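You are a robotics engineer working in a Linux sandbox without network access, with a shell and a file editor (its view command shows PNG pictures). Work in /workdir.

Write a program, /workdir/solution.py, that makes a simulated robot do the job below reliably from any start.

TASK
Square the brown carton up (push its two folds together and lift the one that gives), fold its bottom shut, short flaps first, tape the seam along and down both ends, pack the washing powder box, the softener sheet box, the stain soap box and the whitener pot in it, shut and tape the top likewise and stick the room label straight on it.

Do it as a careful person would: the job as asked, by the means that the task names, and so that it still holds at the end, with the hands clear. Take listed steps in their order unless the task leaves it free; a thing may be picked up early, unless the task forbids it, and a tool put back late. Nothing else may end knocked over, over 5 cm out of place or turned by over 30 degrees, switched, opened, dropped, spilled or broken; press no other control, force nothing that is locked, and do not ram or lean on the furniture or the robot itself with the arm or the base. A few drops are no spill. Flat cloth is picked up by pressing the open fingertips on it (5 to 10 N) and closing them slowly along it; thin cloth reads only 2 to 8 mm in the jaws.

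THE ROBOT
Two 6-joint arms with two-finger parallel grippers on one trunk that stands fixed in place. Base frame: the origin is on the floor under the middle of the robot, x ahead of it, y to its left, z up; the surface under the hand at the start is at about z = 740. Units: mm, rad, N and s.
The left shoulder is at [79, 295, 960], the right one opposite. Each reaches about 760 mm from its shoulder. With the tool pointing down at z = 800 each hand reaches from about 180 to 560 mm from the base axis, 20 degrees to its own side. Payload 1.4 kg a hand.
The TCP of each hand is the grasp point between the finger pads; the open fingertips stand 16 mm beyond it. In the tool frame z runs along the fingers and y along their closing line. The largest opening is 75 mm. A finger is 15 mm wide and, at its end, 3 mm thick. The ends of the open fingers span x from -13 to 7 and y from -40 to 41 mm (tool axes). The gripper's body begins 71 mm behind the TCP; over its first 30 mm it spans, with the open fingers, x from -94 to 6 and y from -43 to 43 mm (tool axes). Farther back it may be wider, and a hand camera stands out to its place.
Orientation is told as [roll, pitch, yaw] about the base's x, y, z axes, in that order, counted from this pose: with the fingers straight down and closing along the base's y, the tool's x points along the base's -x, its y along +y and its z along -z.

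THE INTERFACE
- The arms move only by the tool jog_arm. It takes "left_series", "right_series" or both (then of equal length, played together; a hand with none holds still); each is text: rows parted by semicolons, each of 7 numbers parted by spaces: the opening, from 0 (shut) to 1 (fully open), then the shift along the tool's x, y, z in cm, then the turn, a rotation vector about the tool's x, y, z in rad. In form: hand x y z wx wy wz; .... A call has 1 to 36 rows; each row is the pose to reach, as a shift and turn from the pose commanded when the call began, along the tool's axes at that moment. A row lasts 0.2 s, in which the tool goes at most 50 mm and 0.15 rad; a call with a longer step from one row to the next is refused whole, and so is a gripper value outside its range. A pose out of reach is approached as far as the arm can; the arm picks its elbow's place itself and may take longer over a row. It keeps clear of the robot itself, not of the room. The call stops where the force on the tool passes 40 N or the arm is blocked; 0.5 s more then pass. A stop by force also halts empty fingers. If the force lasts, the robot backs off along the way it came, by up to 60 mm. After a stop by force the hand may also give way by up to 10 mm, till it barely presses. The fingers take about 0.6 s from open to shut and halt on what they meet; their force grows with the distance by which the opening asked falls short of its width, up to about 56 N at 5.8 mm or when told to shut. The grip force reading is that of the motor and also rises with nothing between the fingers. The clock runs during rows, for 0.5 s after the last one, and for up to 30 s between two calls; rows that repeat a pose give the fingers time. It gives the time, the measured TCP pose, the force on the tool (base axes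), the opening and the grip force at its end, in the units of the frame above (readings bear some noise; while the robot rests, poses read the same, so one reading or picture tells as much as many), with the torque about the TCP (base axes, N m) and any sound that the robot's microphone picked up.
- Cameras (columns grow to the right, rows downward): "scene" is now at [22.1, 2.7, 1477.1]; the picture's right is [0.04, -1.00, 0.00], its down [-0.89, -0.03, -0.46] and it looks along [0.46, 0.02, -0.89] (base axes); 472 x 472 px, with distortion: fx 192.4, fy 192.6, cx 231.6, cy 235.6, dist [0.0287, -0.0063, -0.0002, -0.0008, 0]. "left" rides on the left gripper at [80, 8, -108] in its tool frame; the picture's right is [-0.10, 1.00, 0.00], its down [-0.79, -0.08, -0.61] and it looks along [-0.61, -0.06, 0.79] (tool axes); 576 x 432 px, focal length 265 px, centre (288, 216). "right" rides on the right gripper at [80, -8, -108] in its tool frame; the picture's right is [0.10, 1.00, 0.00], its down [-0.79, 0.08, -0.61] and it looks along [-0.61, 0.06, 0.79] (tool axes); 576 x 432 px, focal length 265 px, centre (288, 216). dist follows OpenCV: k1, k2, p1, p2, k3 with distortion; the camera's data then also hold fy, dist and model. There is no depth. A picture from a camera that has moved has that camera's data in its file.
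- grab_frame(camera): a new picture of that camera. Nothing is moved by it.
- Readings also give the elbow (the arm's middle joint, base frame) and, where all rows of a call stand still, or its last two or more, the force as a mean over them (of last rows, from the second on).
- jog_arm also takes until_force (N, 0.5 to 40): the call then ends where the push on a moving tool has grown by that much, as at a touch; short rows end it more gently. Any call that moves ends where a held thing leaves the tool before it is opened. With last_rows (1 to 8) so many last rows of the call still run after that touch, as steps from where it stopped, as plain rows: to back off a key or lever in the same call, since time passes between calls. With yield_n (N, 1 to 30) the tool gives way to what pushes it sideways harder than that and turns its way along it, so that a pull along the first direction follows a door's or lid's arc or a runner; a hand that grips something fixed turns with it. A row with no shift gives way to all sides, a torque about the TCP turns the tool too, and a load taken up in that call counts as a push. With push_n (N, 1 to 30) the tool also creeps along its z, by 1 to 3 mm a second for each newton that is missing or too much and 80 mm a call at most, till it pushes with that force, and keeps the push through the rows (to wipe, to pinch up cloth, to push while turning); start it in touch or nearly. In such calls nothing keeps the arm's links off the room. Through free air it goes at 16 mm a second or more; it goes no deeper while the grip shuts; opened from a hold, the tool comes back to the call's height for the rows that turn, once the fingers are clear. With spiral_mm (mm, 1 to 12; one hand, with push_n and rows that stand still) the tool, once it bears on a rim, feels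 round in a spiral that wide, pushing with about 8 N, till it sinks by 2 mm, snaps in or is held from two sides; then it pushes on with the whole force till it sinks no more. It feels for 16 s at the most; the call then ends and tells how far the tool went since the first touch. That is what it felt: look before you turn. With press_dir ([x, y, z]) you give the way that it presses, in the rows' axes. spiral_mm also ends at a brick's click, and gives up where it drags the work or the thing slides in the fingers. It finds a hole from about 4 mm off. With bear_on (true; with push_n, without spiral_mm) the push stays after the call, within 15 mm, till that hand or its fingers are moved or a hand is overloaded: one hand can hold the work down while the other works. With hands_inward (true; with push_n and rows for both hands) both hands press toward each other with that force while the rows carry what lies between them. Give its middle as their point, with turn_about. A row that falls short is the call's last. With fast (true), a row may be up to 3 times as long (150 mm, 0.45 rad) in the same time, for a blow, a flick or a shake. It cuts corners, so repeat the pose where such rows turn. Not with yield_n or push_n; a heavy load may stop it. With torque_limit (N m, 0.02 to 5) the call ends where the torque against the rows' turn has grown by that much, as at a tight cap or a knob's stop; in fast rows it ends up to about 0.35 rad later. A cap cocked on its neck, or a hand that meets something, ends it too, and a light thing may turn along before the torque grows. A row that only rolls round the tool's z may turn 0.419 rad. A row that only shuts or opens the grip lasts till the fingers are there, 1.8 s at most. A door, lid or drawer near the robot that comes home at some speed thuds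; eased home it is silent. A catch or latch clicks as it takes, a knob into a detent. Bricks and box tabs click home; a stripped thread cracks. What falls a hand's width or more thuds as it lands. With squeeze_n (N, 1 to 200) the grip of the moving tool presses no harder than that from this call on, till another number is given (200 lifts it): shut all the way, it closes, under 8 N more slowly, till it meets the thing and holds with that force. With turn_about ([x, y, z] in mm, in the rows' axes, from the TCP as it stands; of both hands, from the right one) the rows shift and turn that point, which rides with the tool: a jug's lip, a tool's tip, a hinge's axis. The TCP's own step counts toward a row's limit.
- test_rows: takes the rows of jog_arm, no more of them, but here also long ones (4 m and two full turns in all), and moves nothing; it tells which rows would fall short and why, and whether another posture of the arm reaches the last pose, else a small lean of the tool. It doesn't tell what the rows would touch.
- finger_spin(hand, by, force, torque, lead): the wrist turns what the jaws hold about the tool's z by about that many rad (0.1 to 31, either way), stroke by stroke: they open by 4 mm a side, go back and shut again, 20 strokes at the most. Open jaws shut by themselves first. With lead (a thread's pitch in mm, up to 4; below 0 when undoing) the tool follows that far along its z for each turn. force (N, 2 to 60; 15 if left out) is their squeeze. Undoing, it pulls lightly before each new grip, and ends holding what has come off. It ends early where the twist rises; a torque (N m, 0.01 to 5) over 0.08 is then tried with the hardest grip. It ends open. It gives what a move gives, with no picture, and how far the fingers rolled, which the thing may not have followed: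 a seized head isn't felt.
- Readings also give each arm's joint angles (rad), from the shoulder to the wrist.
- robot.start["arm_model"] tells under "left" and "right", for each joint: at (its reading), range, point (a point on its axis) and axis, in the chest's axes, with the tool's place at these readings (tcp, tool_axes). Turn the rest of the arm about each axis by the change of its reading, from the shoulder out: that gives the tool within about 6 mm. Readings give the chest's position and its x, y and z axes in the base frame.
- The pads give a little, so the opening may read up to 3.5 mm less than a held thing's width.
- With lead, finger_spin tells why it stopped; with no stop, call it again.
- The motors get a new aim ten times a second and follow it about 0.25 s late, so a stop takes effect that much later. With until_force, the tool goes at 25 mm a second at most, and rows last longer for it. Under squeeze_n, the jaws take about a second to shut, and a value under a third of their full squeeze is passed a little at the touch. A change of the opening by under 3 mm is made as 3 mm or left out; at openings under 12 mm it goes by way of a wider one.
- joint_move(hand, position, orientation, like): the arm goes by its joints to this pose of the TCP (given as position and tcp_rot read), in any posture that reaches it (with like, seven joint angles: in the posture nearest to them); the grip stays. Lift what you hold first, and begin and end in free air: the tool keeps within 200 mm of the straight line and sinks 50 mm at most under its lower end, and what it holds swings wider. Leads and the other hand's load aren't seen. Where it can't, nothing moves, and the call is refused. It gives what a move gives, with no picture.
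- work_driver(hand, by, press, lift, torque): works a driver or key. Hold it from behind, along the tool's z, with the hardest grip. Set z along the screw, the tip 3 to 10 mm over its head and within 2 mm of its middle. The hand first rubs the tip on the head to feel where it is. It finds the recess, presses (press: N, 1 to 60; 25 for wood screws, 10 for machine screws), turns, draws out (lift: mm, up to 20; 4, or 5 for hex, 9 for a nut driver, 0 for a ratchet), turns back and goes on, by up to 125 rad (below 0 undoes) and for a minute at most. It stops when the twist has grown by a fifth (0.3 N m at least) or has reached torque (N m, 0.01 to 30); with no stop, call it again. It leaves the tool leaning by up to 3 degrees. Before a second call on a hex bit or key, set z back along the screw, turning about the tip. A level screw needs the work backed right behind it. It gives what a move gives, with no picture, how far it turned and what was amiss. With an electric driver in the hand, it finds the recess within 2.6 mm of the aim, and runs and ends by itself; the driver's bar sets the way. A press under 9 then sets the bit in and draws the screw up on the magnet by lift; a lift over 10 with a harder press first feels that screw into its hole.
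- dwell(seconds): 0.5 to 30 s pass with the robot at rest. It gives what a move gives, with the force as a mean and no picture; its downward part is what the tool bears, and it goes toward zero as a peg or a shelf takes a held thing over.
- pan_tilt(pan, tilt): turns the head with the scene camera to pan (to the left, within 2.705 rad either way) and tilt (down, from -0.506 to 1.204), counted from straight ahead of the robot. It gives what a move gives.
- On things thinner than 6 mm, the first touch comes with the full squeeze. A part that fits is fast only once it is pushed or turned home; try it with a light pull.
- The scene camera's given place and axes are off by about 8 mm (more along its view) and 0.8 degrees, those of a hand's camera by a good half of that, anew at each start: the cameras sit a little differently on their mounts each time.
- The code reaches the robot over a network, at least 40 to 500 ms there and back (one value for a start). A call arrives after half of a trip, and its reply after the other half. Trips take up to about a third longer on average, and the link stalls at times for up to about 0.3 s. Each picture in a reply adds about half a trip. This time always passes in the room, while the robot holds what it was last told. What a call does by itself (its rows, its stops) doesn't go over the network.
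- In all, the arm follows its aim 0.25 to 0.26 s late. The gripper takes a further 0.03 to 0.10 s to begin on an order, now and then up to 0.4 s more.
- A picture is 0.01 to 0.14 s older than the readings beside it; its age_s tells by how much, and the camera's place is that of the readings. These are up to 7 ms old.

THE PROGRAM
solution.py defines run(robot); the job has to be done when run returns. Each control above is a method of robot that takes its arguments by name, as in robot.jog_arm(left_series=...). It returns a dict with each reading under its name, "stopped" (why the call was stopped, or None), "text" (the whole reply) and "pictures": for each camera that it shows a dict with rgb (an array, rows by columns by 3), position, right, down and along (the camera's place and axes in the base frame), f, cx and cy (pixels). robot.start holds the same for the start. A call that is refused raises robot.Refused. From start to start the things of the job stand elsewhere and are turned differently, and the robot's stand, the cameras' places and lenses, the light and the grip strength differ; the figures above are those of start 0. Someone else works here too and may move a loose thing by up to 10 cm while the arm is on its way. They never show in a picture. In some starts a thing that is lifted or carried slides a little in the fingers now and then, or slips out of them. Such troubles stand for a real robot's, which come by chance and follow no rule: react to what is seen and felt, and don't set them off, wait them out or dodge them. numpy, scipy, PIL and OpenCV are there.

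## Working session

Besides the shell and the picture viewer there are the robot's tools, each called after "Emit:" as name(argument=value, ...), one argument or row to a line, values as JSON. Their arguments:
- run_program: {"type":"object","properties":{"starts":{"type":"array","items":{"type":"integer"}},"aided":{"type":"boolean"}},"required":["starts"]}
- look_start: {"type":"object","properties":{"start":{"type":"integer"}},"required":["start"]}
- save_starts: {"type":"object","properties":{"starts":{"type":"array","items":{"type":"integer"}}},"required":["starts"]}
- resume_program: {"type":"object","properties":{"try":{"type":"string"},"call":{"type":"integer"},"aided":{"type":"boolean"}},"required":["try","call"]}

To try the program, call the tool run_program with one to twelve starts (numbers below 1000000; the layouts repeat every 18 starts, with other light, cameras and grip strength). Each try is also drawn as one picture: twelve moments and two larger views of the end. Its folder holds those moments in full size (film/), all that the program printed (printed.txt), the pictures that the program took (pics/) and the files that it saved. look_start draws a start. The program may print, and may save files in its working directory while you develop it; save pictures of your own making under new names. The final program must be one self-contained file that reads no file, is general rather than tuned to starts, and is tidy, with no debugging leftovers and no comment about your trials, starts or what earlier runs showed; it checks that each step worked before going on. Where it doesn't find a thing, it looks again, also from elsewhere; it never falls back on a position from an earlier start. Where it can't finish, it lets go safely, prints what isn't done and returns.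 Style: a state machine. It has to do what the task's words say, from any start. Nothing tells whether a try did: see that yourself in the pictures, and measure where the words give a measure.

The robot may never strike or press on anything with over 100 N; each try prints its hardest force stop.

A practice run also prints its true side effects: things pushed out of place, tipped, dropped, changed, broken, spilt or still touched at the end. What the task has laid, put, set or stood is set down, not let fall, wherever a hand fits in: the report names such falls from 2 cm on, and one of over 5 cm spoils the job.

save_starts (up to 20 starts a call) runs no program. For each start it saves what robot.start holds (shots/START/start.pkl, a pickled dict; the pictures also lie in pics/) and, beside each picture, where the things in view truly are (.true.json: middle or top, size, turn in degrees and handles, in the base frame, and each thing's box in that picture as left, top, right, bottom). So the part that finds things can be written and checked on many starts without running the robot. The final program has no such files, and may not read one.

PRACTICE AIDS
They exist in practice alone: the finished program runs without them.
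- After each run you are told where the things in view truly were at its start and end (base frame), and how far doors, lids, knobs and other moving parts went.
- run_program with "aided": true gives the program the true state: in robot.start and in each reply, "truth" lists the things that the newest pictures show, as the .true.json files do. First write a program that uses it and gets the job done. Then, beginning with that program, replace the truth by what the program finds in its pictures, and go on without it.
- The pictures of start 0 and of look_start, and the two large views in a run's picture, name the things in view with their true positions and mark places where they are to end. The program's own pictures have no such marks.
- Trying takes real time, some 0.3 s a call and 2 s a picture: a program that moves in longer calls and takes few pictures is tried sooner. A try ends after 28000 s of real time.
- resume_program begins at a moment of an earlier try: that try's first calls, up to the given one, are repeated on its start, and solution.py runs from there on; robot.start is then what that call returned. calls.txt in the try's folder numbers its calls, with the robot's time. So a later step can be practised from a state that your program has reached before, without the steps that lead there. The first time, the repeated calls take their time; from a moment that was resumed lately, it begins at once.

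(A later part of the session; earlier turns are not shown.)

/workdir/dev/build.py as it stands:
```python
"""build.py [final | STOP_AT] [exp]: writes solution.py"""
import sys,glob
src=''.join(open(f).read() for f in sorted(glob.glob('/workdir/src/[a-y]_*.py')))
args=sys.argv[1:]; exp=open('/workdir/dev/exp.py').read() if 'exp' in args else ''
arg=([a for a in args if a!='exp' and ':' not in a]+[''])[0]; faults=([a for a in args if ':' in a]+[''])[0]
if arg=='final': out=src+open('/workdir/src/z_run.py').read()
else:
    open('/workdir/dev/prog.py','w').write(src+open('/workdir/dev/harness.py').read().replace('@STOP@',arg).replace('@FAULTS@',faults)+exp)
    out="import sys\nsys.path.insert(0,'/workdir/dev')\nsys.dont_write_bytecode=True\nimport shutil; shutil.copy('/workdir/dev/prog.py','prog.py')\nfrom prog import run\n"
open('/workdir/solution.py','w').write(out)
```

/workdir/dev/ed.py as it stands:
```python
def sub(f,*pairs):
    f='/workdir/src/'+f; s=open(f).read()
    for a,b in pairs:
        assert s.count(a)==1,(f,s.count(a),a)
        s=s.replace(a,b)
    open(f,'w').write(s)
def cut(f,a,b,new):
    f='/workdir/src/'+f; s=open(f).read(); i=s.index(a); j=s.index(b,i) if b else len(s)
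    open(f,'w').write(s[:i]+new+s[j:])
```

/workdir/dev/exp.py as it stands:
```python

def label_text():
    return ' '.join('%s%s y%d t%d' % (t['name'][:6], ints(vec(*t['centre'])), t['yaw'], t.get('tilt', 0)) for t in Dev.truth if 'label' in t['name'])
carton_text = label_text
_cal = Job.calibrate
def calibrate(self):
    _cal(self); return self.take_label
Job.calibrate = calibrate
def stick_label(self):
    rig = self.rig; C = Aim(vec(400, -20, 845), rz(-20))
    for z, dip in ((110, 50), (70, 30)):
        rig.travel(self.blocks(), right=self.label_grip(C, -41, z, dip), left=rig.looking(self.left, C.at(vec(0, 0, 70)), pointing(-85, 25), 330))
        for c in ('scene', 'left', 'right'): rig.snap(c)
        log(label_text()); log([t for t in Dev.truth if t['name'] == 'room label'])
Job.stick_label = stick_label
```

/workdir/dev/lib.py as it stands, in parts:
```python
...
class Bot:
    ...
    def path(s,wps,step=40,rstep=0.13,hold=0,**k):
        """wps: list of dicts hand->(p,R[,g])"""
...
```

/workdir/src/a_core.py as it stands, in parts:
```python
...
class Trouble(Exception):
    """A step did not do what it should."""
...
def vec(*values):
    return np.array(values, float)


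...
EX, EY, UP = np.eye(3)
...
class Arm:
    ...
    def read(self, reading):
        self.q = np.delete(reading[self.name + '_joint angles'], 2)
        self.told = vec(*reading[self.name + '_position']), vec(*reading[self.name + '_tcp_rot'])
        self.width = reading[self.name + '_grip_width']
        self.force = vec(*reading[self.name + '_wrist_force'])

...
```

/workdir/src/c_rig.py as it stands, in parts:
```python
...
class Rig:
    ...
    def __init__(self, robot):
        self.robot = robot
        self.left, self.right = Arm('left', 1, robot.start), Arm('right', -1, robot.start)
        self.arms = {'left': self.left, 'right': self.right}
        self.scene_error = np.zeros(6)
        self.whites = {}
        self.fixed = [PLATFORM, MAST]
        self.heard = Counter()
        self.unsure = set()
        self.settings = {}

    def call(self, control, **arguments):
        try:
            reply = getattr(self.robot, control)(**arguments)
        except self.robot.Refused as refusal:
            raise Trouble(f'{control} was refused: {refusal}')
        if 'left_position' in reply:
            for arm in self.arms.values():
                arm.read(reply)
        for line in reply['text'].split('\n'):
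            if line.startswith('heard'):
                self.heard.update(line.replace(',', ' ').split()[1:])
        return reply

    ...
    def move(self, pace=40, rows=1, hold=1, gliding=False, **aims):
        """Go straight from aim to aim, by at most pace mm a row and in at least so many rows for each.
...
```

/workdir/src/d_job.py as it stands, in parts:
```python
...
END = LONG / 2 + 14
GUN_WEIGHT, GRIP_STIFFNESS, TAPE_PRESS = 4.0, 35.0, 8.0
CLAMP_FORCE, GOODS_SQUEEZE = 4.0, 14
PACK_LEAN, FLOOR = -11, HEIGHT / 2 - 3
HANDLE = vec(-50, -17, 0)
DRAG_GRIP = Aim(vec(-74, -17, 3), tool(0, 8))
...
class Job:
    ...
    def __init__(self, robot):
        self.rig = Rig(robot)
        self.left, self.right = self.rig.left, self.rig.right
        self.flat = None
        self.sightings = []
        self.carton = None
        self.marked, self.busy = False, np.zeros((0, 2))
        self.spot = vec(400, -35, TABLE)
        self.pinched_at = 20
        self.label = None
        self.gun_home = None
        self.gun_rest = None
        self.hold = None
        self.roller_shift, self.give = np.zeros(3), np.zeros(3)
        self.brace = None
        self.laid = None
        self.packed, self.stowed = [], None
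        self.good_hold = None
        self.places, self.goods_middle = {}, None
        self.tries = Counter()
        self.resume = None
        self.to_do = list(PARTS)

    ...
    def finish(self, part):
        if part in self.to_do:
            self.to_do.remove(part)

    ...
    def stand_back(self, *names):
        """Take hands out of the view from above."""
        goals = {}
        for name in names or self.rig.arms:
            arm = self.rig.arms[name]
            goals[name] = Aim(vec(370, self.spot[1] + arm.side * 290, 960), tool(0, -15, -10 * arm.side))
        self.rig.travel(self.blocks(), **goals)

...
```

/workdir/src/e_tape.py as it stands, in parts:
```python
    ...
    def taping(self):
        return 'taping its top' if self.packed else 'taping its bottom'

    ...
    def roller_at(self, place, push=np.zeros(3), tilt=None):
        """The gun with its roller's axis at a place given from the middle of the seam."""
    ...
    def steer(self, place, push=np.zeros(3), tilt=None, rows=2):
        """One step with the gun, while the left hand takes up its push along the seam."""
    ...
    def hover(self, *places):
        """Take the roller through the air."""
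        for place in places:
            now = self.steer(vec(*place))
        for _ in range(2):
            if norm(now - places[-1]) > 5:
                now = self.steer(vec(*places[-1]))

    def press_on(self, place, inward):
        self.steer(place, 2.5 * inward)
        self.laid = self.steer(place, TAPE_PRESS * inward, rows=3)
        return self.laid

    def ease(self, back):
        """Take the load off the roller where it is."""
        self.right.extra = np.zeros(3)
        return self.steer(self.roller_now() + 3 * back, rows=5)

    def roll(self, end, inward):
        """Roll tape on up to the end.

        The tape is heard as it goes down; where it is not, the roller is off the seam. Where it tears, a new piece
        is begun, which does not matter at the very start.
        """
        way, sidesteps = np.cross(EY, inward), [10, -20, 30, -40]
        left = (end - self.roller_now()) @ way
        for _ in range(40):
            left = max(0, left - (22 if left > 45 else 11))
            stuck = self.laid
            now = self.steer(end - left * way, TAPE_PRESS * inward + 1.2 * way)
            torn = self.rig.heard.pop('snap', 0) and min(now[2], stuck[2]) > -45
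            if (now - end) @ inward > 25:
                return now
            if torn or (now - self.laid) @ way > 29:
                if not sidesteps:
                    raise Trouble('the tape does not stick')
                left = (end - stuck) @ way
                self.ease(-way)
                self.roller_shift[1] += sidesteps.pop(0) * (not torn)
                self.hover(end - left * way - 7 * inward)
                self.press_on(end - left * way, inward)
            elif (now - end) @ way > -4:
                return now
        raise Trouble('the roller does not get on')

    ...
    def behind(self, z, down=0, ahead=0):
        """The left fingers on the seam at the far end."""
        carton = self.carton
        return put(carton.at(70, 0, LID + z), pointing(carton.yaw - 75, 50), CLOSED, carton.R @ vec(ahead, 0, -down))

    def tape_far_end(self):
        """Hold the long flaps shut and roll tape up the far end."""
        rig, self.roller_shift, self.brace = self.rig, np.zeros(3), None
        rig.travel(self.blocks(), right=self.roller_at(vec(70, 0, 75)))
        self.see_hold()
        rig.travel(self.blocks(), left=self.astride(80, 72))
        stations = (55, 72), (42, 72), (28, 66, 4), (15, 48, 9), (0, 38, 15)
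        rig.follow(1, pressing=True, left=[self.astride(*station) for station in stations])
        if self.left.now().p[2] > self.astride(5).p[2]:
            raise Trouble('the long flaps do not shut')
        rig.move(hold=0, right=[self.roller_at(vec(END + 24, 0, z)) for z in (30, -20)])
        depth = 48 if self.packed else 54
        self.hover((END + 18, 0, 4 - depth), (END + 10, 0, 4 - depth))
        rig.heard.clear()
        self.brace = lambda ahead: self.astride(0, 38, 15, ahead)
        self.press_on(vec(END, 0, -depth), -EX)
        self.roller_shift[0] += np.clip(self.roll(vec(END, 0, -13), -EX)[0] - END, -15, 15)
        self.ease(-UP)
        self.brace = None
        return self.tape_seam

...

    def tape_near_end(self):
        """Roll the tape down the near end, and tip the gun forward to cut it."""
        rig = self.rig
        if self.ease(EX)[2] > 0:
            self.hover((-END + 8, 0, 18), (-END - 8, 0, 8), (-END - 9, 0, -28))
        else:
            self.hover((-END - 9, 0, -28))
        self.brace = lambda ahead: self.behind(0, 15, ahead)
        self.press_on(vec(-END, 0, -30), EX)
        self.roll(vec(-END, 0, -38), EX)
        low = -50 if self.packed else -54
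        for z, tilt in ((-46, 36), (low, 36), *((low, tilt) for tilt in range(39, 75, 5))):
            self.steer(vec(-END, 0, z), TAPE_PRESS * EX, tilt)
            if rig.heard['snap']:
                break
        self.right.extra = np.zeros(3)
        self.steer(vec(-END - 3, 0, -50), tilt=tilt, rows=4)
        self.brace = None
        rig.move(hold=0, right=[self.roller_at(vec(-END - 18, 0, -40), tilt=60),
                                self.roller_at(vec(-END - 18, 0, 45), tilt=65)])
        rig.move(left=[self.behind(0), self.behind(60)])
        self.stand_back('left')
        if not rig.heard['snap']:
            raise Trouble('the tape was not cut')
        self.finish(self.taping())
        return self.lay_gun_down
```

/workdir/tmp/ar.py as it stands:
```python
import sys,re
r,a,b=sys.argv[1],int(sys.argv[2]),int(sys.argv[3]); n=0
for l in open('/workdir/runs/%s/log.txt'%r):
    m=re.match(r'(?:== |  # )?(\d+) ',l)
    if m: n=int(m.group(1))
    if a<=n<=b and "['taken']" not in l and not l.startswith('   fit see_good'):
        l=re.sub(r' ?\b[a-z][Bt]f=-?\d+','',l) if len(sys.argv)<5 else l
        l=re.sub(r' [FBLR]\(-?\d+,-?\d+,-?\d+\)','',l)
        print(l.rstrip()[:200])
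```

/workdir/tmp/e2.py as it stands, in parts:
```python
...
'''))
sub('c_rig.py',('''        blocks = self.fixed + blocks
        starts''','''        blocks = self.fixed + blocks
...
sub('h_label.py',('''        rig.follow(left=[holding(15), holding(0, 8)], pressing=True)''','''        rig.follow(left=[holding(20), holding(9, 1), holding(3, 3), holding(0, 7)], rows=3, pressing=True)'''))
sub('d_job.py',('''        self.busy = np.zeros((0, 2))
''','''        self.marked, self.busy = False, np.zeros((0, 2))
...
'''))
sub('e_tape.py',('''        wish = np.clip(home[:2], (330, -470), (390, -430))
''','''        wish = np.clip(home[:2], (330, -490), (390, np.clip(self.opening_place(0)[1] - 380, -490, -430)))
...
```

```bash
cd /workdir; for d in runs/148_*; do echo "$d: $(cat $d/printed.txt | tr '\n' '|' | cut -c1-600)"; done; python tmp/ne3.py sea 151 146 | head -30; python tmp/ne3.py far 151 | head
```

```text
runs/148_start120: open_carton: the arm was stopped: stopped in row 3 (right hand): the force on the tool passed its limit at 40 N (the readings are from after the stop); the commanded pose is now the measured one|The job is done.|
runs/148_start121: fold_short_flaps: the arms keep stopping|pick_good: the whitener pot is not in the hand|The job is done.|
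runs/148_start122: pick_good: a finger came down on the softener sheet box|The job is done.|
runs/148_start123: The job is done.|
runs/148_start124: The job is done.|
runs/148_start125: The job is done.|
runs/148_start126: pick_good: the softener sheet box is not in the hand|The job is done.|
runs/148_start127: check_turn: the carton did not turn over|check_turn: the carton did not turn over|check_turn: the carton did not turn over|check_turn: the carton did not turn over|take_gun: the arm was stopped: stopped in row 1 (right hand): the force on the tool passed its limit at 40 N (the readings are from after the stop); the commanded pose is now the measured one|The job is done.|
runs/148_start128: tape_far_end: the right hand cannot reach [ 556.  -13. 1089.]|take_gun: the carton is not as it should be|take_gun: the carton is not as it should be|take_gun: the carton is not as it should be|take_gun: the carton is not as it should be|take_gun: the carton is not as it should be|take_gun: the carton is not as it should be|take_gun: the carton is not as it should be|Not done: taping its bottom; packing the four goods; shutting its top; taping its top; sticking the label on straight.|
runs/148_start129: The job is done.|
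runs/148_start130: The job is done.|
runs/148_start135: tape_far_end: the gun sits badly in the hand|lay_gun_down: the gun slipped out of the hand|take_gun: the gun slipped out of the hand|pick_good: the whitener pot is not in the hand|tape_near_end: the tape was not cut|tape_near_end: the tape was not cut|tape_near_end: the tape was not cut|tape_near_end: the tape was not cut|The job is done.|
146_100 B 97 97 70 54 21 -11 -36 -55 -73 -86 y0..11
146_100 T 99 77 51 30 -12 -52 -63 -84 y-6..6
146_101 B 126 75 51 21 -16 -43 -57 -73 -95 y0..5
146_101 T 96 85 55 34 14 -7 -29 -49 -61 -78 -96 y0..15
146_102 B 85 70 52 22 -10 -35 -57 -78 -95 y0..13
146_102 T 94 86 54 18 -6 -29 -46 -62 -85 y0..15
146_107 B 88 93 89 75 52 21 -14 -36 -61 -76 -86 y0..15
146_107 T 100 90 50 30 9 -9 -43 -63 -81 -97 y-2..5
146_112 B 93 95 74 53 26 10 -12 -33 -56 -75 -87 y0..9
146_112 T 97 86 52 33 13 -9 -30 -39 -62 -79 -95 y-4..11
146_115 B 92 74 52 20 6 -12 -34 -59 -76 -87 y0..6
146_115 T 96 81 59 37 15 -5 -28 -47 -60 -83 -97 y-0..11
146_116 B 94 86 64 50 19 -14 -36 -61 -71 -84 y0..29
146_116 T 94 82 54 32 11 -8 -32 -39 -61 -78 y-2..9
146_117 B 94 96 69 53 25 -13 -34 -57 -73 -96 y0..8
146_94 B 90 93 75 51 21 -12 -38 -58 -75 -85 y0..7
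146_94 T 96 88 52 36 12 -9 -30 -38 -63 -79 -96 y-5..11
146_97 B 97 70 54 25 13 -11 -31 -41 -54 -75 -84 y0..11
146_97 T 96 84 56 34 14 -10 -29 -47 -60 -80 -96 y-2..12
146_98 B 98 71 54 26 13 -10 -33 -54 -72 -85 y0..9
146_98 T 98 78 55 31 12 -9 -30 -51 -62 -84 y-3..10
146_99 B 79 68 51 21 -14 -33 -59 -76 -96 y0..11
151_120 B 96 72 54 23 -12 -39 -54 -77 -96 y0..13
151_120 T 90 80 58 39 14 -8 -36 -48 -63 -81 -96 y0..17
151_127 B 92 72 60 25 9 -11 -35 -58 -78 -98 y-0..14
151_127 T 92 58 35 15 -5 -27 -49 -61 -75 -94 y-10..11
151_135 B 95 84 61 51 21 -13 -36 -57 -73 -95 y0..13
151_135 T 91 79 53 15 -6 -29 -50 -60 -75 -95 y0..9
151_120 B p9,53 p9,61R r7,45 r5,33R r4,19R r4,12
151_120 T p13,49 p12,53R r12,50 r15,30R r20,12R
151_127 B p13,49 p13,62R r11,46 r8,32R r7,20R r7,16
151_127 T h-0,46R p5,51R p4,47 r1,35R r1,23R r-0,13 e6,17R
151_135 B p21,51 p22,67 r22,45 r20,34 p33,66 p32,79 r31,43 p10,77 p10,84 r11,59 r6,51R r7,34 r12,19R r10,17
151_135 T p5,49R p5,52 r4,44R r3,30 r7,15R
```

```bash
cd /workdir; ls runs/148_start135; sed -n 600,604p runs/148_start135/calls.txt | cut -c1-300; grep -c . runs/148_start135/calls.txt; grep -n "snap\|rip\b" runs/148_start135/calls.txt | head -3 | cut -c1-200; python tmp/ar.py 151_start135 0 0 x | head -3; grep -n "tape_near_end" runs/151_start135/marks.txt | head -2 | cut -c1-100; tr ' ' '\n' < runs/151_start135/marks.txt | grep tape
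```

```text
calls.txt
film
film.png
pics
printed.txt
solution.py
600 1124.1 s jog_arm
601 1124.2 s grab_frame
602 1131.8 s jog_arm
603 1132.8 s jog_arm
604 1133.9 s jog_arm
1140
== 0 get_ready clock 0
1:get_ready@0 survey@6 calibrate@9 survey@34 place_flat@37 calibrate@45 survey@79 slide_gun_aside@82
tape_far_end@226
tape_seam@264
tape_near_end@293
tape_far_end@569
tape_seam@589
tape_near_end@618
```

```bash
cd /workdir; grep -h "snap" runs/151_start127/log.txt | cut -c1-200 | head -5; grep -n "heard\|steer\|press_on" dev/harness.py dev/dry2.py dev/stubs.py dev/dry.py | cut -c1-220
```

```text
  # 278 ['heard: snap']
  # 602 ['heard: rip, snap, rip']
  # 605 ['heard: snap, rip']
  # 607 ['heard: snap']
dev/harness.py:57:        if f.name in vars(Job) and f.name not in ('steer',) and not f.name.startswith('_'): return '%s:%d' % (f.name[:9], f.lineno)
dev/harness.py:157:        if isinstance(job.rig.heard, list): job.rig.heard = Counter(); name = {'tape_seam': 'tape_far_end'}.get(name, name)
dev/stubs.py:9:    if s.right.aim.gap==0 and (Dev.job.hold is not None) or s.right.aim.gap==0 and caller().startswith(('grip_gun','drag_gun','take_gun','tape','lay_','hover','roll','press_on','ease','return_g')): s.right
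dev/stubs.py:11:_st=Job.steer
dev/stubs.py:12:def steer(s,place,push=np.zeros(3),tilt=None,rows=2):
dev/stubs.py:14:    if tilt and tilt>=54 and place[0]<-100: s.rig.heard['snap']+=1
dev/stubs.py:17:Job.steer=steer
```

```bash
cd /workdir; cp -r src bak/src_152; sed -n 9,18p dev/stubs.py | cut -c1-400; cat > tmp/e1.py <<'EOF'
import sys; sys.path.insert(0,'dev')
from ed import sub,cut
sub('c_rig.py',("        self.heard = Counter()\n","        self.heard, self.last_heard = Counter(), None\n"),
("""                self.heard.update(line.replace(',', ' ').split()[1:])
""","""                sounds = line.replace(',', ' ').split()[1:]
                self.heard.update(sounds)
                self.last_heard = sounds[-1]
"""))
sub('d_job.py',("GUN_WEIGHT, GRIP_STIFFNESS, TAPE_PRESS = 4.0, 35.0, 8.0\n","""GUN_WEIGHT, GRIP_STIFFNESS, TAPE_PRESS = 4.0, 35.0, 8.0
# Steps to the left, one after another, by which the roller seeks the seam.
SIDESTEPS = (-10, 20, -30, 40)
"""))
sub('e_tape.py',("np.cross(EY, inward), [10, -20, 30, -40]","np.cross(EY, inward), list(SIDESTEPS)"),
("""        rig, self.roller_shift, self.brace = self.rig, np.zeros(3), None
""","""        rig, self.brace = self.rig, None
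        self.roller_shift = vec(0, -3 if self.packed else -7, 0)
"""))
s=open('src/e_tape.py').read()
i=s.index("    def tape_near_end(self):")
s=s[:i]+'''    def round_near_edge(self):
        """Bring the tape over the edge onto the near end; tells whether it got there in one piece."""
        heard = self.rig.heard
        if self.ease(EX)[2] > 0:
            self.hover((-END + 8, 0, 18), (-END - 8, 0, 8))
        rips = heard['rip']
        for sidestep in (-3, *SIDESTEPS):
            self.roller_shift[1] += sidestep
            self.hover((-END - 9, 0, -18))
            self.brace = lambda ahead: self.behind(0, 15, ahead)
            self.press_on(vec(-END, 0, -22), EX)
            self.steer(vec(-END, 0, -31), TAPE_PRESS * EX)
            if heard['rip'] > rips:
                return not heard['snap']
            self.ease(UP)
        return False

    def tape_near_end(self):
        """Roll the tape down the near end, and tip the gun forward to cut it."""
        rig, whole = self.rig, self.round_near_edge()
        low = -50 if self.packed else -54
        for z in (-39, -46, low):
            self.steer(vec(-END, 0, z), TAPE_PRESS * EX)
        for tilt in range(39, 75, 5):
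            self.steer(vec(-END, 0, low), TAPE_PRESS * EX, tilt)
            if rig.last_heard == 'snap':
                break
        self.right.extra = np.zeros(3)
        self.steer(vec(-END - 3, 0, -50), tilt=tilt, rows=4)
        self.brace = None
        rig.move(hold=0, right=[self.roller_at(vec(-END - 18, 0, -40), tilt=60),
                                self.roller_at(vec(-END - 18, 0, 45), tilt=65)])
        rig.move(left=[self.behind(0), self.behind(60)])
        self.stand_back('left')
        if not whole or self.laid[2] > -34:
            raise Trouble('the tape does not run down the near end')
        if rig.last_heard != 'snap':
            raise Trouble('the tape was not cut')
        self.finish(self.taping())
        return self.lay_gun_down
'''
open('src/e_tape.py','w').write(s)
s=open('dev/stubs.py').read()
s=s.replace("s.rig.heard['snap']+=1","s.rig.heard['snap']+=1; s.rig.last_heard='snap'")
open('dev/stubs.py','w').write(s)
EOF
python tmp/e1.py; grep -n "def vec" -A3 src/a_core.py; python dev/build.py; python dev/dry2.py 3 2>&1 | tail -5; for r in 151_start120 151_start135 146_start99 146_start100 143_start82 143_start75; do echo $r $(tr ' ' '\n' < runs/$r/marks.txt | grep "take_gun\|tape_far"); done
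```

```text
    if s.right.aim.gap==0 and (Dev.job.hold is not None) or s.right.aim.gap==0 and caller().startswith(('grip_gun','drag_gun','take_gun','tape','lay_','hover','roll','press_on','ease','return_g')): s.right.width=22
Rig.play=play2
_st=Job.steer
def steer(s,place,push=np.zeros(3),tilt=None,rows=2):
    r=_st(s,place,push,tilt,rows)
    if tilt and tilt>=54 and place[0]<-100: s.rig.heard['snap']+=1
    s.laid=r
    return r
Job.steer=steer
View.light=lambda s,p: float(p[:,2].min()>955)
22:def vec(*values):
23-    return np.array(values, float)
24-
25-
    plan stand_bac:1275 ['left', 'right'] spare -23
    tape_seam:1889 arms 51
tape_near_end: the tape does not run down the near end
    plan stand_bac:1275 ['left', 'right'] spare -23
get_ready@0 survey@5 calibrate@8 survey@33 place_flat@36 calibrate@44 survey@77 slide_gun_aside@80 survey@91 place_flat@94 open_carton@94 take_tube@120 stand_up@125 square_up@127 fold_short_flaps@137 fold_long_flaps@175 take_gun@189 tape_far_end@199 tape_seam@219 tape_near_end@245 back_off@284 lay_gun_down@288 after_taping@293 take_gun@293 tape_far_end@303 tape_seam@323 tape_near_end@349 back_off@385 lay_gun_down@389 after_taping@394 take_gun@394 tape_far_end@404 tape_seam@424 tape_near_end@450 back_off@486 lay_gun_down@490 after_taping@495 take_gun@495 tape_far_end@505 tape_seam@525 tape_near_end@551 back_off@587 lay_gun_down@591 after_taping@596 take_gun@596 tape_far_end@606 tape_seam@626 tape_near_end@652 back_off@688 lay_gun_down@692 after_taping@697 take_gun@697 tape_far_end@707 tape_seam@727 tape_near_end@753 back_off@789 lay_gun_down@793 after_taping@798 take_gun@798 tape_far_end@808 tape_seam@828 tape_near_end@854 back_off@890 give_up@894 end@900 clock 1586 real 32   TODO 5
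151_start120 take_gun@225 tape_far_end@237 take_gun@562 tape_far_end@574
151_start135 take_gun@214 tape_far_end@226 take_gun@557 tape_far_end@569
146_start99 take_gun@207 tape_far_end@219
146_start100 take_gun@205 tape_far_end@215 take_gun@509 tape_far_end@521
143_start82 take_gun@202 tape_far_end@214
143_start75 take_gun@200 tape_far_end@212 take_gun@534 tape_far_end@544
```

```bash
cd /workdir; sed -i "s/^    s.laid=r$/    s.laid=r; s.rig.heard['rip']+=1/" dev/stubs.py; python dev/build.py; python dev/dry2.py 3 2>&1 | tail -1 | cut -c1-900
```

```text
get_ready@0 survey@5 calibrate@8 survey@33 place_flat@36 calibrate@44 survey@77 slide_gun_aside@80 survey@91 place_flat@94 open_carton@94 take_tube@120 stand_up@125 square_up@127 fold_short_flaps@137 fold_long_flaps@175 take_gun@189 tape_far_end@199 tape_seam@219 tape_near_end@245 lay_gun_down@263 after_taping@269 tip_over@269 check_turn@289 turn_upright@290 bend_near_flap_out@297 pick_good@314 stow_good@325 check_good@334 pick_good@337 stow_good@345 check_good@354 pick_good@357 stow_good@365 check_good@374 pick_good@377 stow_good@385 check_good@394 hold_far_flap@397 fold_short_top_flaps@406 fold_right_top_flap@443 fold_left_top_flap@462 take_gun@476 tape_far_end@486 tape_seam@504 tape_near_end@529 lay_gun_down@544 after_taping@550 return_gun@550 straighten_carton@561 take_label@563 stick_label@576 press_label@595 end@617 clock 1182 real 16   TODO 0
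```

Emit:
run_program(
  starts=[82,87,100,135],
  aided=true,
)

```text
start 82: the program ran to its end; ended at 1405 s after 664 calls; force stops 0; side effects: none; picture: runs/153_start82/film.png
truly, at the start (base frame, mm): brown carton middle [440.0, -88.0, 742.0], turned -70.0 degrees; washing powder box middle [458.0, 327.0, 760.0], turned -125.0 degrees; brown carton inside top [401.0, -102.0, 818.0], turned -70.0 degrees; softener sheet box middle [528.0, 278.0, 757.0], turned -125.0 degrees; stain soap box middle [627.0, 260.0, 757.0], turned -125.0 degrees; whitener pot middle [577.0, 190.0, 764.0], turned -125.0 degrees; room label middle [722.0, -501.0, 815.0], turned -92.0 degrees; brown carton left bottom flap middle [351.0, -84.0, 748.0], turned to 0.0 degrees (shut 90.0, open 0.0); brown carton front bottom flap middle [359.0, -118.0, 742.0], turned to 0.0 degrees (shut 90.0, open 0.0); brown carton back bottom flap middle [412.0, -258.0, 751.0], turned to 0.0 degrees (shut 90.0, open 0.0); brown carton left wall middle [428.0, -55.0, 748.0], turned to 2.0 degrees (shut 90.0, open 0.0); brown carton back wall middle [493.0, -228.0, 751.0], turned to 178.0 degrees (shut 90.0, open 0.0); brown carton left top flap middle [505.0, -26.0, 748.0], turned to 0.0 degrees (shut 90.0, open 0.0); brown carton front top flap middle [521.0, -57.0, 742.0], turned to 0.0 degrees (shut 90.0, open 0.0); brown carton back top flap middle [574.0, -198.0, 751.0], turned to 0.0 degrees (shut 90.0, open 0.0); goods tray middle [530.0, 276.0, 746.0], turned -125.0 degrees
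truly, at the end (base frame, mm): brown carton middle [415.0, 31.0, 790.0], turned -17.0 degrees; washing powder box middle [392.0, -7.0, 763.0], turned 164.0 degrees; softener sheet box middle [374.0, -73.0, 760.0], turned 165.0 degrees; stain soap box middle [369.0, -73.0, 786.0], turned -107.0 degrees; whitener pot middle [386.0, -8.0, 799.0], turned -129.0 degrees; room label middle [407.0, -19.0, 840.0], turned -109.0 degrees; red tape gun middle [487.0, -485.0, 769.0], turned 4.0 degrees; goods tray middle [530.0, 276.0, 746.0], turned -125.0 degrees; brown carton back wall middle [372.0, -117.0, 790.0], turned to 90.7 degrees (shut 90.0, open 0.0)
truly, parts that move: brown carton left bottom flap turns from 90 (shut) to 0 (open) degrees: 0 at the start, -18.5 to 152.5 on the way, 89.7 at the end; brown carton front bottom flap turns from 90 (shut) to 0 (open) degrees: 0 at the start, -14 to 90.5 on the way, 90 at the end; brown carton back bottom flap turns from 90 (shut) to 0 (open) degrees: 0 at the start, -1.8 to 90.5 on the way, 90 at the end; brown carton left wall turns from 90 (shut) to 0 (open) degrees: 2 at the start, 2 to 135 on the way, 89.3 at the end; brown carton back wall turns from 90 (shut) to 0 (open) degrees: 178 at the start, 45 to 178 on the way, 90.7 at the end; brown carton left top flap turns from 90 (shut) to 0 (open) degrees: 0 at the start, -102.5 to 100.2 on the way, 90 at the end; brown carton front top flap turns from 90 (shut) to 0 (open) degrees: 0 at the start, -2 to 90.4 on the way, 90.3 at the end; brown carton back top flap turns from 90 (shut) to 0 (open) degrees: 0 at the start, 0 to 90.4 on the way, 90.2 at the end
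stick_label@620 press_label@641 end@664 clock 1404 real 2145 mid(393,-43,790) y-17 t90 room l[407,-19,840] y-109 t0 [839,840] TODO 0

start 87: the program ran to its end; ended at 1182 s after 680 calls; force stops 0; side effects: none; picture: runs/153_start87/film.png
truly, at the start (base frame, mm): brown carton middle [435.0, -13.0, 742.0], turned -88.0 degrees; washing powder box middle [415.0, 300.0, 760.0], turned -87.0 degrees; brown carton inside top [393.0, -14.0, 818.0], turned -88.0 degrees; softener sheet box middle [500.0, 305.0, 757.0], turned -87.0 degrees; stain soap box middle [588.0, 353.0, 757.0], turned -87.0 degrees; whitener pot middle [593.0, 267.0, 764.0], turned -87.0 degrees; room label middle [624.0, -381.0, 815.0], turned -94.0 degrees; brown carton front bottom flap middle [349.0, -16.0, 742.0], turned to 0.0 degrees (shut 90.0, open 0.0); brown carton back bottom flap middle [355.0, -166.0, 751.0], turned to 0.0 degrees (shut 90.0, open 0.0); brown carton left bottom flap middle [352.0, 19.0, 748.0], turned to 0.0 degrees (shut 90.0, open 0.0); brown carton back wall middle [441.0, -162.0, 751.0], turned to 178.0 degrees (shut 90.0, open 0.0); brown carton left wall middle [434.0, 22.0, 748.0], turned to 2.0 degrees (shut 90.0, open 0.0); brown carton front top flap middle [522.0, -9.0, 742.0], turned to 0.0 degrees (shut 90.0, open 0.0); brown carton left top flap middle [516.0, 26.0, 748.0], turned to 0.0 degrees (shut 90.0, open 0.0); brown carton back top flap middle [528.0, -159.0, 751.0], turned to 0.0 degrees (shut 90.0, open 0.0); red tape gun middle [393.0, -385.0, 769.0], turned 8.0 degrees
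truly, at the end (base frame, mm): brown carton middle [418.0, 45.0, 790.0], turned -16.0 degrees; washing powder box middle [390.0, 8.0, 762.0], turned -13.0 degrees; softener sheet box middle [372.0, -58.0, 759.0], turned -18.0 degrees; stain soap box middle [374.0, -55.0, 785.0], turned -108.0 degrees; whitener pot middle [388.0, 11.0, 798.0], turned -72.0 degrees; room label middle [415.0, -3.0, 840.0], turned -107.0 degrees; red tape gun middle [394.0, -384.0, 769.0], turned 7.0 degrees; goods tray middle [503.0, 305.0, 746.0], turned -87.0 degrees
truly, parts that move: brown carton front bottom flap turns from 90 (shut) to 0 (open) degrees: 0 at the start, -12.8 to 90.4 on the way, 90 at the end; brown carton back bottom flap turns from 90 (shut) to 0 (open) degrees: 0 at the start, -1.8 to 90.3 on the way, 90 at the end; brown carton left bottom flap turns from 90 (shut) to 0 (open) degrees: 0 at the start, -18.6 to 155.9 on the way, 89.7 at the end; brown carton back wall turns from 90 (shut) to 0 (open) degrees: 178 at the start, 45 to 178 on the way, 92.6 at the end; brown carton left wall turns from 90 (shut) to 0 (open) degrees: 2 at the start, 2 to 135 on the way, 87.4 at the end; brown carton front top flap turns from 90 (shut) to 0 (open) degrees: 0 at the start, -1.5 to 90.4 on the way, 90.3 at the end; brown carton left top flap turns from 90 (shut) to 0 (open) degrees: 0 at the start, -98.8 to 100.2 on the way, 90 at the end; brown carton back top flap turns from 90 (shut) to 0 (open) degrees: 0 at the start, 0 to 90.3 on the way, 90.2 at the end
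stick_label@637 press_label@657 end@680 clock 1182 real 1871 F(418,45,790) y-16 t90 room l[415,-3,840] y-107 t0 [839,840] TODO 0

start 100: the program ran to its end; ended at 1225 s after 678 calls; force stops 1, the hardest at 40 N; side effects: none; picture: runs/153_start100/film.png
truly, at the start (base frame, mm): washing powder box middle [458.0, 327.0, 760.0], turned -125.0 degrees; brown carton inside top [401.0, -102.0, 818.0], turned -70.0 degrees; softener sheet box middle [528.0, 278.0, 757.0], turned -125.0 degrees; stain soap box middle [627.0, 260.0, 757.0], turned -125.0 degrees; whitener pot middle [577.0, 190.0, 764.0], turned -125.0 degrees; room label middle [722.0, -501.0, 815.0], turned -92.0 degrees; brown carton back bottom flap middle [412.0, -258.0, 751.0], turned to 0.0 degrees (shut 90.0, open 0.0); brown carton front bottom flap middle [359.0, -118.0, 742.0], turned to 0.0 degrees (shut 90.0, open 0.0); brown carton back wall middle [493.0, -228.0, 751.0], turned to 178.0 degrees (shut 90.0, open 0.0); brown carton left bottom flap middle [351.0, -84.0, 748.0], turned to 0.0 degrees (shut 90.0, open 0.0); brown carton left wall middle [428.0, -55.0, 748.0], turned to 2.0 degrees (shut 90.0, open 0.0); brown carton back top flap middle [574.0, -198.0, 751.0], turned to 0.0 degrees (shut 90.0, open 0.0); brown carton front top flap middle [521.0, -57.0, 742.0], turned to 0.0 degrees (shut 90.0, open 0.0); brown carton left top flap middle [505.0, -26.0, 748.0], turned to 0.0 degrees (shut 90.0, open 0.0); red tape gun middle [492.0, -486.0, 769.0], turned 4.0 degrees; goods tray middle [530.0, 276.0, 746.0], turned -125.0 degrees
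truly, at the end (base frame, mm): brown carton middle [420.0, 31.0, 790.0], turned -18.0 degrees; washing powder box middle [399.0, -5.0, 763.0], turned 163.0 degrees; softener sheet box middle [372.0, -71.0, 759.0], turned 168.0 degrees; stain soap box middle [372.0, -70.0, 785.0], turned -101.0 degrees; whitener pot middle [394.0, -3.0, 799.0], turned -129.0 degrees; room label middle [414.0, -18.0, 840.0], turned -110.0 degrees; red tape gun middle [489.0, -486.0, 769.0], turned 4.0 degrees; goods tray middle [530.0, 276.0, 746.0], turned -125.0 degrees
truly, parts that move: brown carton back bottom flap turns from 90 (shut) to 0 (open) degrees: 0 at the start, -2 to 90.4 on the way, 90 at the end; brown carton front bottom flap turns from 90 (shut) to 0 (open) degrees: 0 at the start, -12.6 to 90.4 on the way, 90 at the end; brown carton back wall turns from 90 (shut) to 0 (open) degrees: 178 at the start, 45 to 178 on the way, 92.6 at the end; brown carton left bottom flap turns from 90 (shut) to 0 (open) degrees: 0 at the start, -18.7 to 151.7 on the way, 89.7 at the end; brown carton left wall turns from 90 (shut) to 0 (open) degrees: 2 at the start, 2 to 135 on the way, 87.4 at the end; brown carton back top flap turns from 90 (shut) to 0 (open) degrees: 0 at the start, -0.6 to 90.4 on the way, 90.2 at the end; brown carton front top flap turns from 90 (shut) to 0 (open) degrees: 0 at the start, -1.6 to 90.4 on the way, 90.3 at the end; brown carton left top flap turns from 90 (shut) to 0 (open) degrees: 0 at the start, -101 to 100.3 on the way, 90 at the end
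take_label: the arm was stopped: stopped in row 1 (right hand): the force on the tool passed its limit at 40 N (the readings are from after the stop); the commanded pose is now the measured one
stick_label@635 press_label@655 end@678 clock 1225 real 1935 F(420,31,790) y-18 t90 room l[414,-18,840] y-110 t0 [839,840] TODO 0

start 135: the program ran to its end; ended at 1354 s after 736 calls; force stops 0; side effects: none; picture: runs/153_start135/film.png
truly, at the start (base frame, mm): brown carton middle [299.0, 5.0, 742.0], turned -90.0 degrees; washing powder box middle [227.0, 293.0, 760.0], turned -71.0 degrees; brown carton inside top [257.0, 5.0, 818.0], turned -90.0 degrees; softener sheet box middle [307.0, 320.0, 757.0], turned -71.0 degrees; stain soap box middle [379.0, 390.0, 757.0], turned -71.0 degrees; whitener pot middle [407.0, 309.0, 764.0], turned -71.0 degrees; room label middle [519.0, -370.0, 815.0], turned -90.0 degrees; goods tray middle [310.0, 321.0, 746.0], turned -71.0 degrees; brown carton left wall middle [299.0, 40.0, 748.0], turned to 2.0 degrees (shut 90.0, open 0.0); brown carton front bottom flap middle [213.0, 5.0, 742.0], turned to 0.0 degrees (shut 90.0, open 0.0); brown carton left bottom flap middle [217.0, 40.0, 748.0], turned to 0.0 degrees (shut 90.0, open 0.0); brown carton back wall middle [299.0, -145.0, 751.0], turned to 178.0 degrees (shut 90.0, open 0.0); brown carton back bottom flap middle [213.0, -145.0, 751.0], turned to 0.0 degrees (shut 90.0, open 0.0); brown carton left top flap middle [382.0, 40.0, 748.0], turned to 0.0 degrees (shut 90.0, open 0.0); brown carton front top flap middle [386.0, 5.0, 742.0], turned to 0.0 degrees (shut 90.0, open 0.0); brown carton back top flap middle [386.0, -145.0,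 751.0], turned to 0.0 degrees (shut 90.0, open 0.0)
truly, at the end (base frame, mm): brown carton middle [418.0, 55.0, 790.0], turned -19.0 degrees; washing powder box middle [395.0, 20.0, 763.0], turned -22.0 degrees; brown carton inside top [393.0, -17.0, 748.0], turned -19.0 degrees; softener sheet box middle [362.0, -46.0, 759.0], turned -19.0 degrees; stain soap box middle [365.0, -48.0, 785.0], turned -109.0 degrees; whitener pot middle [385.0, 20.0, 799.0], turned -89.0 degrees; room label middle [404.0, 10.0, 840.0], turned -111.0 degrees; red tape gun middle [333.0, -386.0, 769.0], turned -9.0 degrees; goods tray middle [310.0, 321.0, 746.0], turned -71.0 degrees; label feeder middle [545.0, -370.0, 777.0], turned -90.0 degrees
truly, parts that move: brown carton left wall turns from 90 (shut) to 0 (open) degrees: 2 at the start, 2 to 135 on the way, 88.9 at the end; brown carton front bottom flap turns from 90 (shut) to 0 (open) degrees: 0 at the start, -14.1 to 90.5 on the way, 90 at the end; brown carton left bottom flap turns from 90 (shut) to 0 (open) degrees: 0 at the start, -19.4 to 147.8 on the way, 89.7 at the end; brown carton back wall turns from 90 (shut) to 0 (open) degrees: 178 at the start, 45 to 178 on the way, 91.1 at the end; brown carton back bottom flap turns from 90 (shut) to 0 (open) degrees: 0 at the start, -1.7 to 90.5 on the way, 90 at the end; brown carton left top flap turns from 90 (shut) to 0 (open) degrees: 0 at the start, -100.6 to 100.2 on the way, 90 at the end; brown carton front top flap turns from 90 (shut) to 0 (open) degrees: 0 at the start, -1.9 to 90.4 on the way, 90.3 at the end; brown carton back top flap turns from 90 (shut) to 0 (open) degrees: 0 at the start, 0 to 90.3 on the way, 90.2 at the end
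pick_good: the washing powder box is not in the hand
stow_good: the stain soap box is not in the hand
stick_label@692 press_label@713 end@736 clock 1353 real 2054 F(418,55,790) y-19 t90 room l[404,10,840] y-111 t0 [839,840] TODO 0
```

```bash
cd /workdir; python tmp/ne3.py nea 153; python tmp/ne3.py far 153; python tmp/ne3.py sea 153; grep -n "was stopped\|stopped in" runs/153_start100/log.txt | cut -c1-200; tr ' ' '\n' < runs/153_start100/marks.txt | tail -9 | tr '\n' ' '
```

```text
153_100 B p19/19R r25/24R t44/43R t56/56S y-7..10
153_100 T h15/17R p19/20R r28/28R t46/46R t51/52S y-5..4
153_135 B p26/28R t41/43R t57/61S y-5..3
153_135 T p20/21R r28/28R t46/45R t46/48S y-5..0
153_82 B p17/16R t36/33R t44/41R t53/54S y6..12
153_82 T p17/17R r28/25R t49/48R t51/51S y-3..5
153_87 B p18/17R r24/22R t44/42R t54/56S y-4..3
153_87 T h-11/-9R p21/22R r28/27R t44/45R t53/55SR t52/54SR t51/53S y-8..0
153_100 B p1,47 p-0,63R r3,46 r3,33R r2,20R r-0,13
153_100 T p-8,48R p-4,52 r-1,44R r-0,25R r-3,17 r-4,15
153_135 B p4,50 p-3,64R r1,48 r1,37R r0,20R r1,4R e-1,-5SR
153_135 T p-2,47 p-3,53R r-3,48 r-6,32R r-7,20R r-7,14
153_82 B p6,49 p5,61R r3,50 r8,32R r7,17R r7,10 e7,2RR
153_82 T p-3,48 p-3,52R r-1,49 r0,26R r-2,18R r-3,17
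153_87 B p-0,51 p-0,62 r-1,48R r-2,32 r2,20 r2,14R
153_87 T p-4,47 p0,52R r0,48 r-2,30R r-3,20R r-3,15
153_100 B 97 64 54 25 14 -32 -54 -73 -94 y0..6
153_100 T 96 82 55 30 -9 -33 -50 -75 -84 y-4..3
153_135 B 135S 91 96 77 95 76 54 23 7 -13 -44 -67 -94 y-6..4
153_135 T 92 81 57 39 -5 -26 -49 -62 -84 y-8..2
153_82 B 96 78 68 53 25 11 -13 -35 -55 -75 -86 y0..10
153_82 T 94 81 58 38 16 -6 -26 -46 -62 -81 -95 y-3..12
153_87 B 95 72 53 23 -11 -35 -55 -76 -87 y-1..3
153_87 T 95 83 55 11 -10 -39 -50 -64 -86 y-24..3
183:  # 162 ['stopped in row 2 (left hand): the held thing left the tool; the commanded pose is now the measured one']
200:  # 179 ['stopped in row 2 (left hand): the held thing left the tool; the commanded pose is now the measured one']
572:  # 473 ['stopped in row 2 (right hand): the held thing left the tool; the commanded pose is now the measured one']
768:  # 631 ['stopped in row 1 (right hand): the force on the tool passed its limit at 40 N (the readings are from after the stop); the commanded pose is ']
tape_near_end@576 lay_gun_down@594 after_taping@601 return_gun@601 straighten_carton@615 take_label@621 back_off@631 stick_label@635 press_label@655
```

```bash
cd /workdir; sed -n 752,772p runs/153_start100/log.txt | cut -c1-260; cat src/h_label.py
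```

```text
618 straighte:2319 l[389,118,871] e[1,1,-1] r0 w2 F3 mid(406,-22,790) y-26 t90 bBf=90 btf=90 fBf=90 ftf=90 lBf=89 ltf=90 lw=87 rtf=91
619 straighte:2320 l[387,116,869] e[-1,-1,-3] r0 w2 F4 F(421,31,790) L(294,-8,790) y-18 t90 bBf=90 btf=90 fBf=90 ftf=90 lBf=89 ltf=90 lw=87 rBf=89 rtf=91
  # 621 ['taken']
   fit see_carto:1385 [ 0.9 -8.1 -2.2  0. ] 108 / 131 F(421,31,790) y-18 t90 
   seen [403.6 -32.8 792. ] yaw -17.6 corner 90.0 [90,90,90,90] wash[400,-5,763]y163t0 soft[373,-71,759]y168t3 stai[372,-70,785]y-101t3 whit[395,-3,799]y-129t0
== 621 take_label clock 1107
  # 622 ['taken']
   fit see_label:2299 [ 731.9 -485.5   -0.7] 6 / 8 F(421,31,790) y-18 t90 room l[722,-501,815] y-92 t0 [814,816]
624 take_labe:2327 r[657,-484,895] e[0,1,5] r0 w50 F3 F(421,31,790) y-18 t90 room l[722,-501,815] y-92 t0 [814,816]
  # 625 ['taken']
   fit take_labe:2329 [ 738.1 -483.6    0.2    0.3] 51 / 54 F(421,31,790) y-18 t90 room l[722,-501,815] y-92 t0 [814,816]
626 take_labe:2334 r[656,-481,823] e[-2,3,-2] r1 w50 F8 F(421,31,790) R(507,-77,790) y-18 t90 room l[722,-501,815] y-92 t0 [814,816]
627 take_labe:2335 r[669,-485,820] e[1,-1,5] r1 w50 F9 F(421,31,790) R(507,-77,790) y-18 t90 room l[722,-501,815] y-92 t0 [814,816]
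628 take_labe:2335 r[684,-485,819] e[2,-1,7] r1 w50 F9 F(421,31,790) R(507,-77,790) y-18 t90 room l[722,-501,815] y-92 t0 [814,816]
629 take_labe:2335 r[695,-483,817] e[2,-1,8] r1 w50 F10 F(421,31,790) y-18 t90 room l[722,-501,815] y-92 t0 [814,816]
630 take_labe:2336 r[694,-483,816] e[2,-1,6] r0 w14 F8 F(421,31,790) y-18 t90 room l[722,-501,815] y-92 t0 [815,816]
  # 631 ['stopped in row 1 (right hand): the force on the tool passed its limit at 40 N (the readings are from after the stop); the commanded pose is ']
631 take_labe:2339 r[697,-485,825] e[0,0,0] r0 w0 F1 F(421,31,790) y-18 t90 room l[724,-501,823] y-92 t0 [815,830]
== 631 back_off clock 1124
632 draw_back:2449 l[224,476,983] e[-3,-3,-3] r1 w2 F5 r[697,-485,825] e[0,0,0] r0 w0 F5 F(421,31,790) y-18 t90 
633 draw_back:2458 r[697,-487,948] e[1,-2,-6] r1 w0 F5 F(421,31,790) y-18 t90 

    # ------------------------------------------------------------ the label

    @staticmethod
    def see_label(view):
        """The label on its feeder in a picture from above: x, y and yaw, or None."""
        places = grid(range(350, 820, 7), range(-640, -100, 7), [LABEL_LEVEL])
        likeness = {yaw: label_likeness(view, places, yaw) for yaw in range(-42, 43, 7)}
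        yaw = max(likeness, key=lambda turn: likeness[turn].max())
        guess = np.r_[places[likeness[yaw].argmax(), :2], yaw]
        fit = fit_outlines(lambda x: label_scene([view], lying_label(*x)), guess, (6, 6, 5),
                           (8, 5, 3, 3, 3)[2 * view.from_above:])
        return fit.x if likeness[yaw].max() > 0.12 and fit.good(0.5, 6) else None

    @staticmethod
    def label_grip(label, x, z, gap=PINCH, dip=25):
        """The right fingertips at a place in the label's frame, one over the other and pointing along it."""
        return put(label.at(vec(x, 0, z)), label.R @ pointing(0, dip, -90), gap)

    def straighten_carton(self):
        """Push the carton's near end to the right, until the right hand can reach along its top."""
        for pushes in itertools.count():
            self.park()
            self.look_at_carton()
            carton = self.carton
            depth = min(40, max(carton.at(-200, 0, 0)[1] - 30, -4.8 * (carton.yaw + 14)) / 1.8)
            if depth < 18 or pushes == 3:
                return self.take_label
            way = [put(carton.at(-75, SHORT / 2 + out, up), pointing(carton.yaw / 2 - 80, 40), CLOSED)
                   for out, up in ((30, 80), (25, 10), (-depth, 10))]
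            self.rig.travel(self.blocks(), left=way[0])
            self.rig.move(pace=15, left=way[1:] + way[1::-1])
            self.carton = replace(carton, centre=carton.at(0, -depth / 2, 0), R=rz(depth / 3) @ carton.R)

    def take_label(self):
        """Pinch the end of the label that overhangs the feeder, and lift the label off."""
        rig = self.rig
        place = self.search('label', self.see_label, self.right, ((520, -380), (600, -300)))
        rig.travel(self.blocks(), right=self.label_grip(lying_label(*place), -75, 75, 50))
        view = rig.snap('right')
        fit = fit_outlines(lambda x: label_scene([view], lying_label(*x)), np.r_[place, 0], (12, 12, 3, 8),
                           (25, 16, 10, 6, 4, 3))
        if not fit.good(0.5, 15):
            raise Trouble('the label is not where it was')
        label = lying_label(*fit.x)
        rig.move(pace=20, hold=0, right=self.label_grip(label, -80, 10, 50))
        rig.follow(1, right=[self.label_grip(label, x, 0, 50) for x in (-70, -56, -44)])
        rig.move(rows=6, hold=0, gliding=True, right=self.label_grip(label, -44, 2, 14).shifted(self.right.extra))
        hanging = grid([0], (-38, 38), [0]), grid([80], (-38, 38), [-70])
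        self.right.carry(np.vstack(hanging) @ pointing(0, 25, -90) + TIP)
        rig.grip(self.right)
        rig.move(pace=12, right=[self.label_grip(label, -40, 30), self.label_grip(label, -50, 85)])
        if rig.snap('right').light(label.p + grid((20, 35), (-30, -20), [0]) @ label.R.T) > 0.9:
            self.right.carry()
            raise Trouble('the label is still on the feeder')
        rig.travel(self.blocks(), right=self.right.aim.shifted(vec(460 - self.right.aim.p[0], 0, 40)))
        return self.stick_label

    def label_spot(self):
        """Where the label belongs: along the seam, on the left half of the top."""
        return Aim(self.carton.at(0, 30, LID - 4), self.carton.R)

    def stick_label(self):
        """Lay the label on the carton from its free end on, and hold it there while the right hand lets go."""
        rig, spot = self.rig, self.label_spot()

        def holding(z, force=0):
            return put(spot.at(vec(22, 0, z)), spot.R @ pointing(-85, 50), CLOSED, -force * UP)

        self.park('left')
        rig.travel(self.blocks(), right=self.label_grip(spot, -17, 105, dip=30))
        rig.follow(1, right=[self.label_grip(spot, -17, 85, dip=30)])
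        rig.follow(right=[self.label_grip(spot, x, z, dip=30) for x, z in
                          ((-17, 72), (-20, 60), (-28, 46), (-36, 32), (-42, 18), (-45, 6))], rows=3)
        self.right.carry()
        with suppress(Trouble):
            rig.travel(self.blocks(), left=holding(50))
            rig.follow(left=[holding(20), holding(9, 1), holding(3, 3), holding(0, 7)], rows=3, pressing=True)
        rig.move(rows=4, right=self.label_grip(spot, -45, 10, 14, 30))
        rig.move(pace=10, right=self.label_grip(spot, -78, 16, 14, 30))
        rig.move(left=self.left.aim.shifted(50 * UP).slack(), hold=0)
        self.stand_back('left')
        rig.move(right=self.label_grip(spot, -80, 80, 14, 30), hold=0)
        return self.press_label

    def see_stuck_label(self):
        """The label on the carton as seen from above, or None."""
        self.park()
        view, spot = self.look_at_carton(), self.label_spot()

        def lying(x):
            return spot.carry(Aim(vec(x[0], x[1], 0), rz(x[2])))

        def scene(x):
            return label_scene([view], lying(x))

        guess = best_overlap(scene, grid(range(-50, 51, 10), range(-50, 31, 10), range(-40, 41, 8)))
        fit = fit_outlines(scene, guess, (8, 8, 6), (3, 3, 3))
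        return lying(fit.x) if fit.good(0.4, 6) else None

    def press_label(self):
        """Press the label down from its middle to both ends."""
        rig, label, carton = self.rig, self.see_stuck_label(), self.carton
        if label is None:
            return self.take_label

        def dab(x, z, force=0):
            return put(label.at(vec(x, 0, z)), carton.R @ tool(0, -18), 44, -force * UP)

        rig.travel(self.blocks(), left=dab(0, 60))
        for x in (0, 22, 44, -22, -44):
            rig.follow(left=[dab(x, 22)])
            rig.follow(left=[dab(x, 0, 6)], rows=3, pressing=True)
            rig.move(left=dab(x, 22), hold=0)
        rig.move(left=dab(x, 70), hold=0)
        label = self.see_stuck_label()
        if label and abs(heading(label.R[:, 0]) - self.carton.yaw) < 10:
            self.finish('sticking the label on straight')
        return None
```

```bash
cd /workdir; cat > tmp/e2.py <<'EOF'
import sys; sys.path.insert(0,'dev')
from ed import sub,cut
sub('d_job.py',("        self.laid = None\n","        self.laid, self.tape_whole = None, False\n"))
sub('e_tape.py',
("""        The tape is heard as it goes down; where it is not, the roller is off the seam. Where it tears, a new piece
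        is begun, which does not matter at the very start.
""","""        The tape is heard as it goes down; where it is not, the roller is off the seam. Where it tears, a new piece
        is begun; only at the very start does that leave the tape whole.
"""),
("""            if (now - end) @ inward > 25:
""","""            if torn:
                self.tape_whole = False
            if (now - end) @ inward > 25:
"""),
("        rig, self.brace = self.rig, None\n","        rig, self.brace, self.tape_whole = self.rig, None, True\n"),
('''"""Bring the tape over the edge onto the near end; tells whether it got there in one piece."""''','''"""Bring the tape over the edge onto the near end; tells whether it sticks there untorn."""'''),
("rig, whole = self.rig, self.round_near_edge()","rig, over_edge = self.rig, self.round_near_edge()"),
("""        if not whole or self.laid[2] > -34:
            raise Trouble('the tape does not run down the near end')
""","""        if not (self.tape_whole and over_edge and self.laid[2] < -34):
            raise Trouble('the tape does not run from end to end in one piece')
"""))
EOF
python tmp/e2.py; python dev/build.py; python dev/dry2.py 5 2>&1 | tail -1 | rev | cut -c1-100 | rev; python dev/build.py final; python -m pyflakes solution.py 2>/dev/null | head; awk 'length>120' solution.py | wc -l; grep -c "Dev\." solution.py; cp -r src bak/src_154
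```

```text
0
0
bash: rev: command not found
bash: rev: command not found
```

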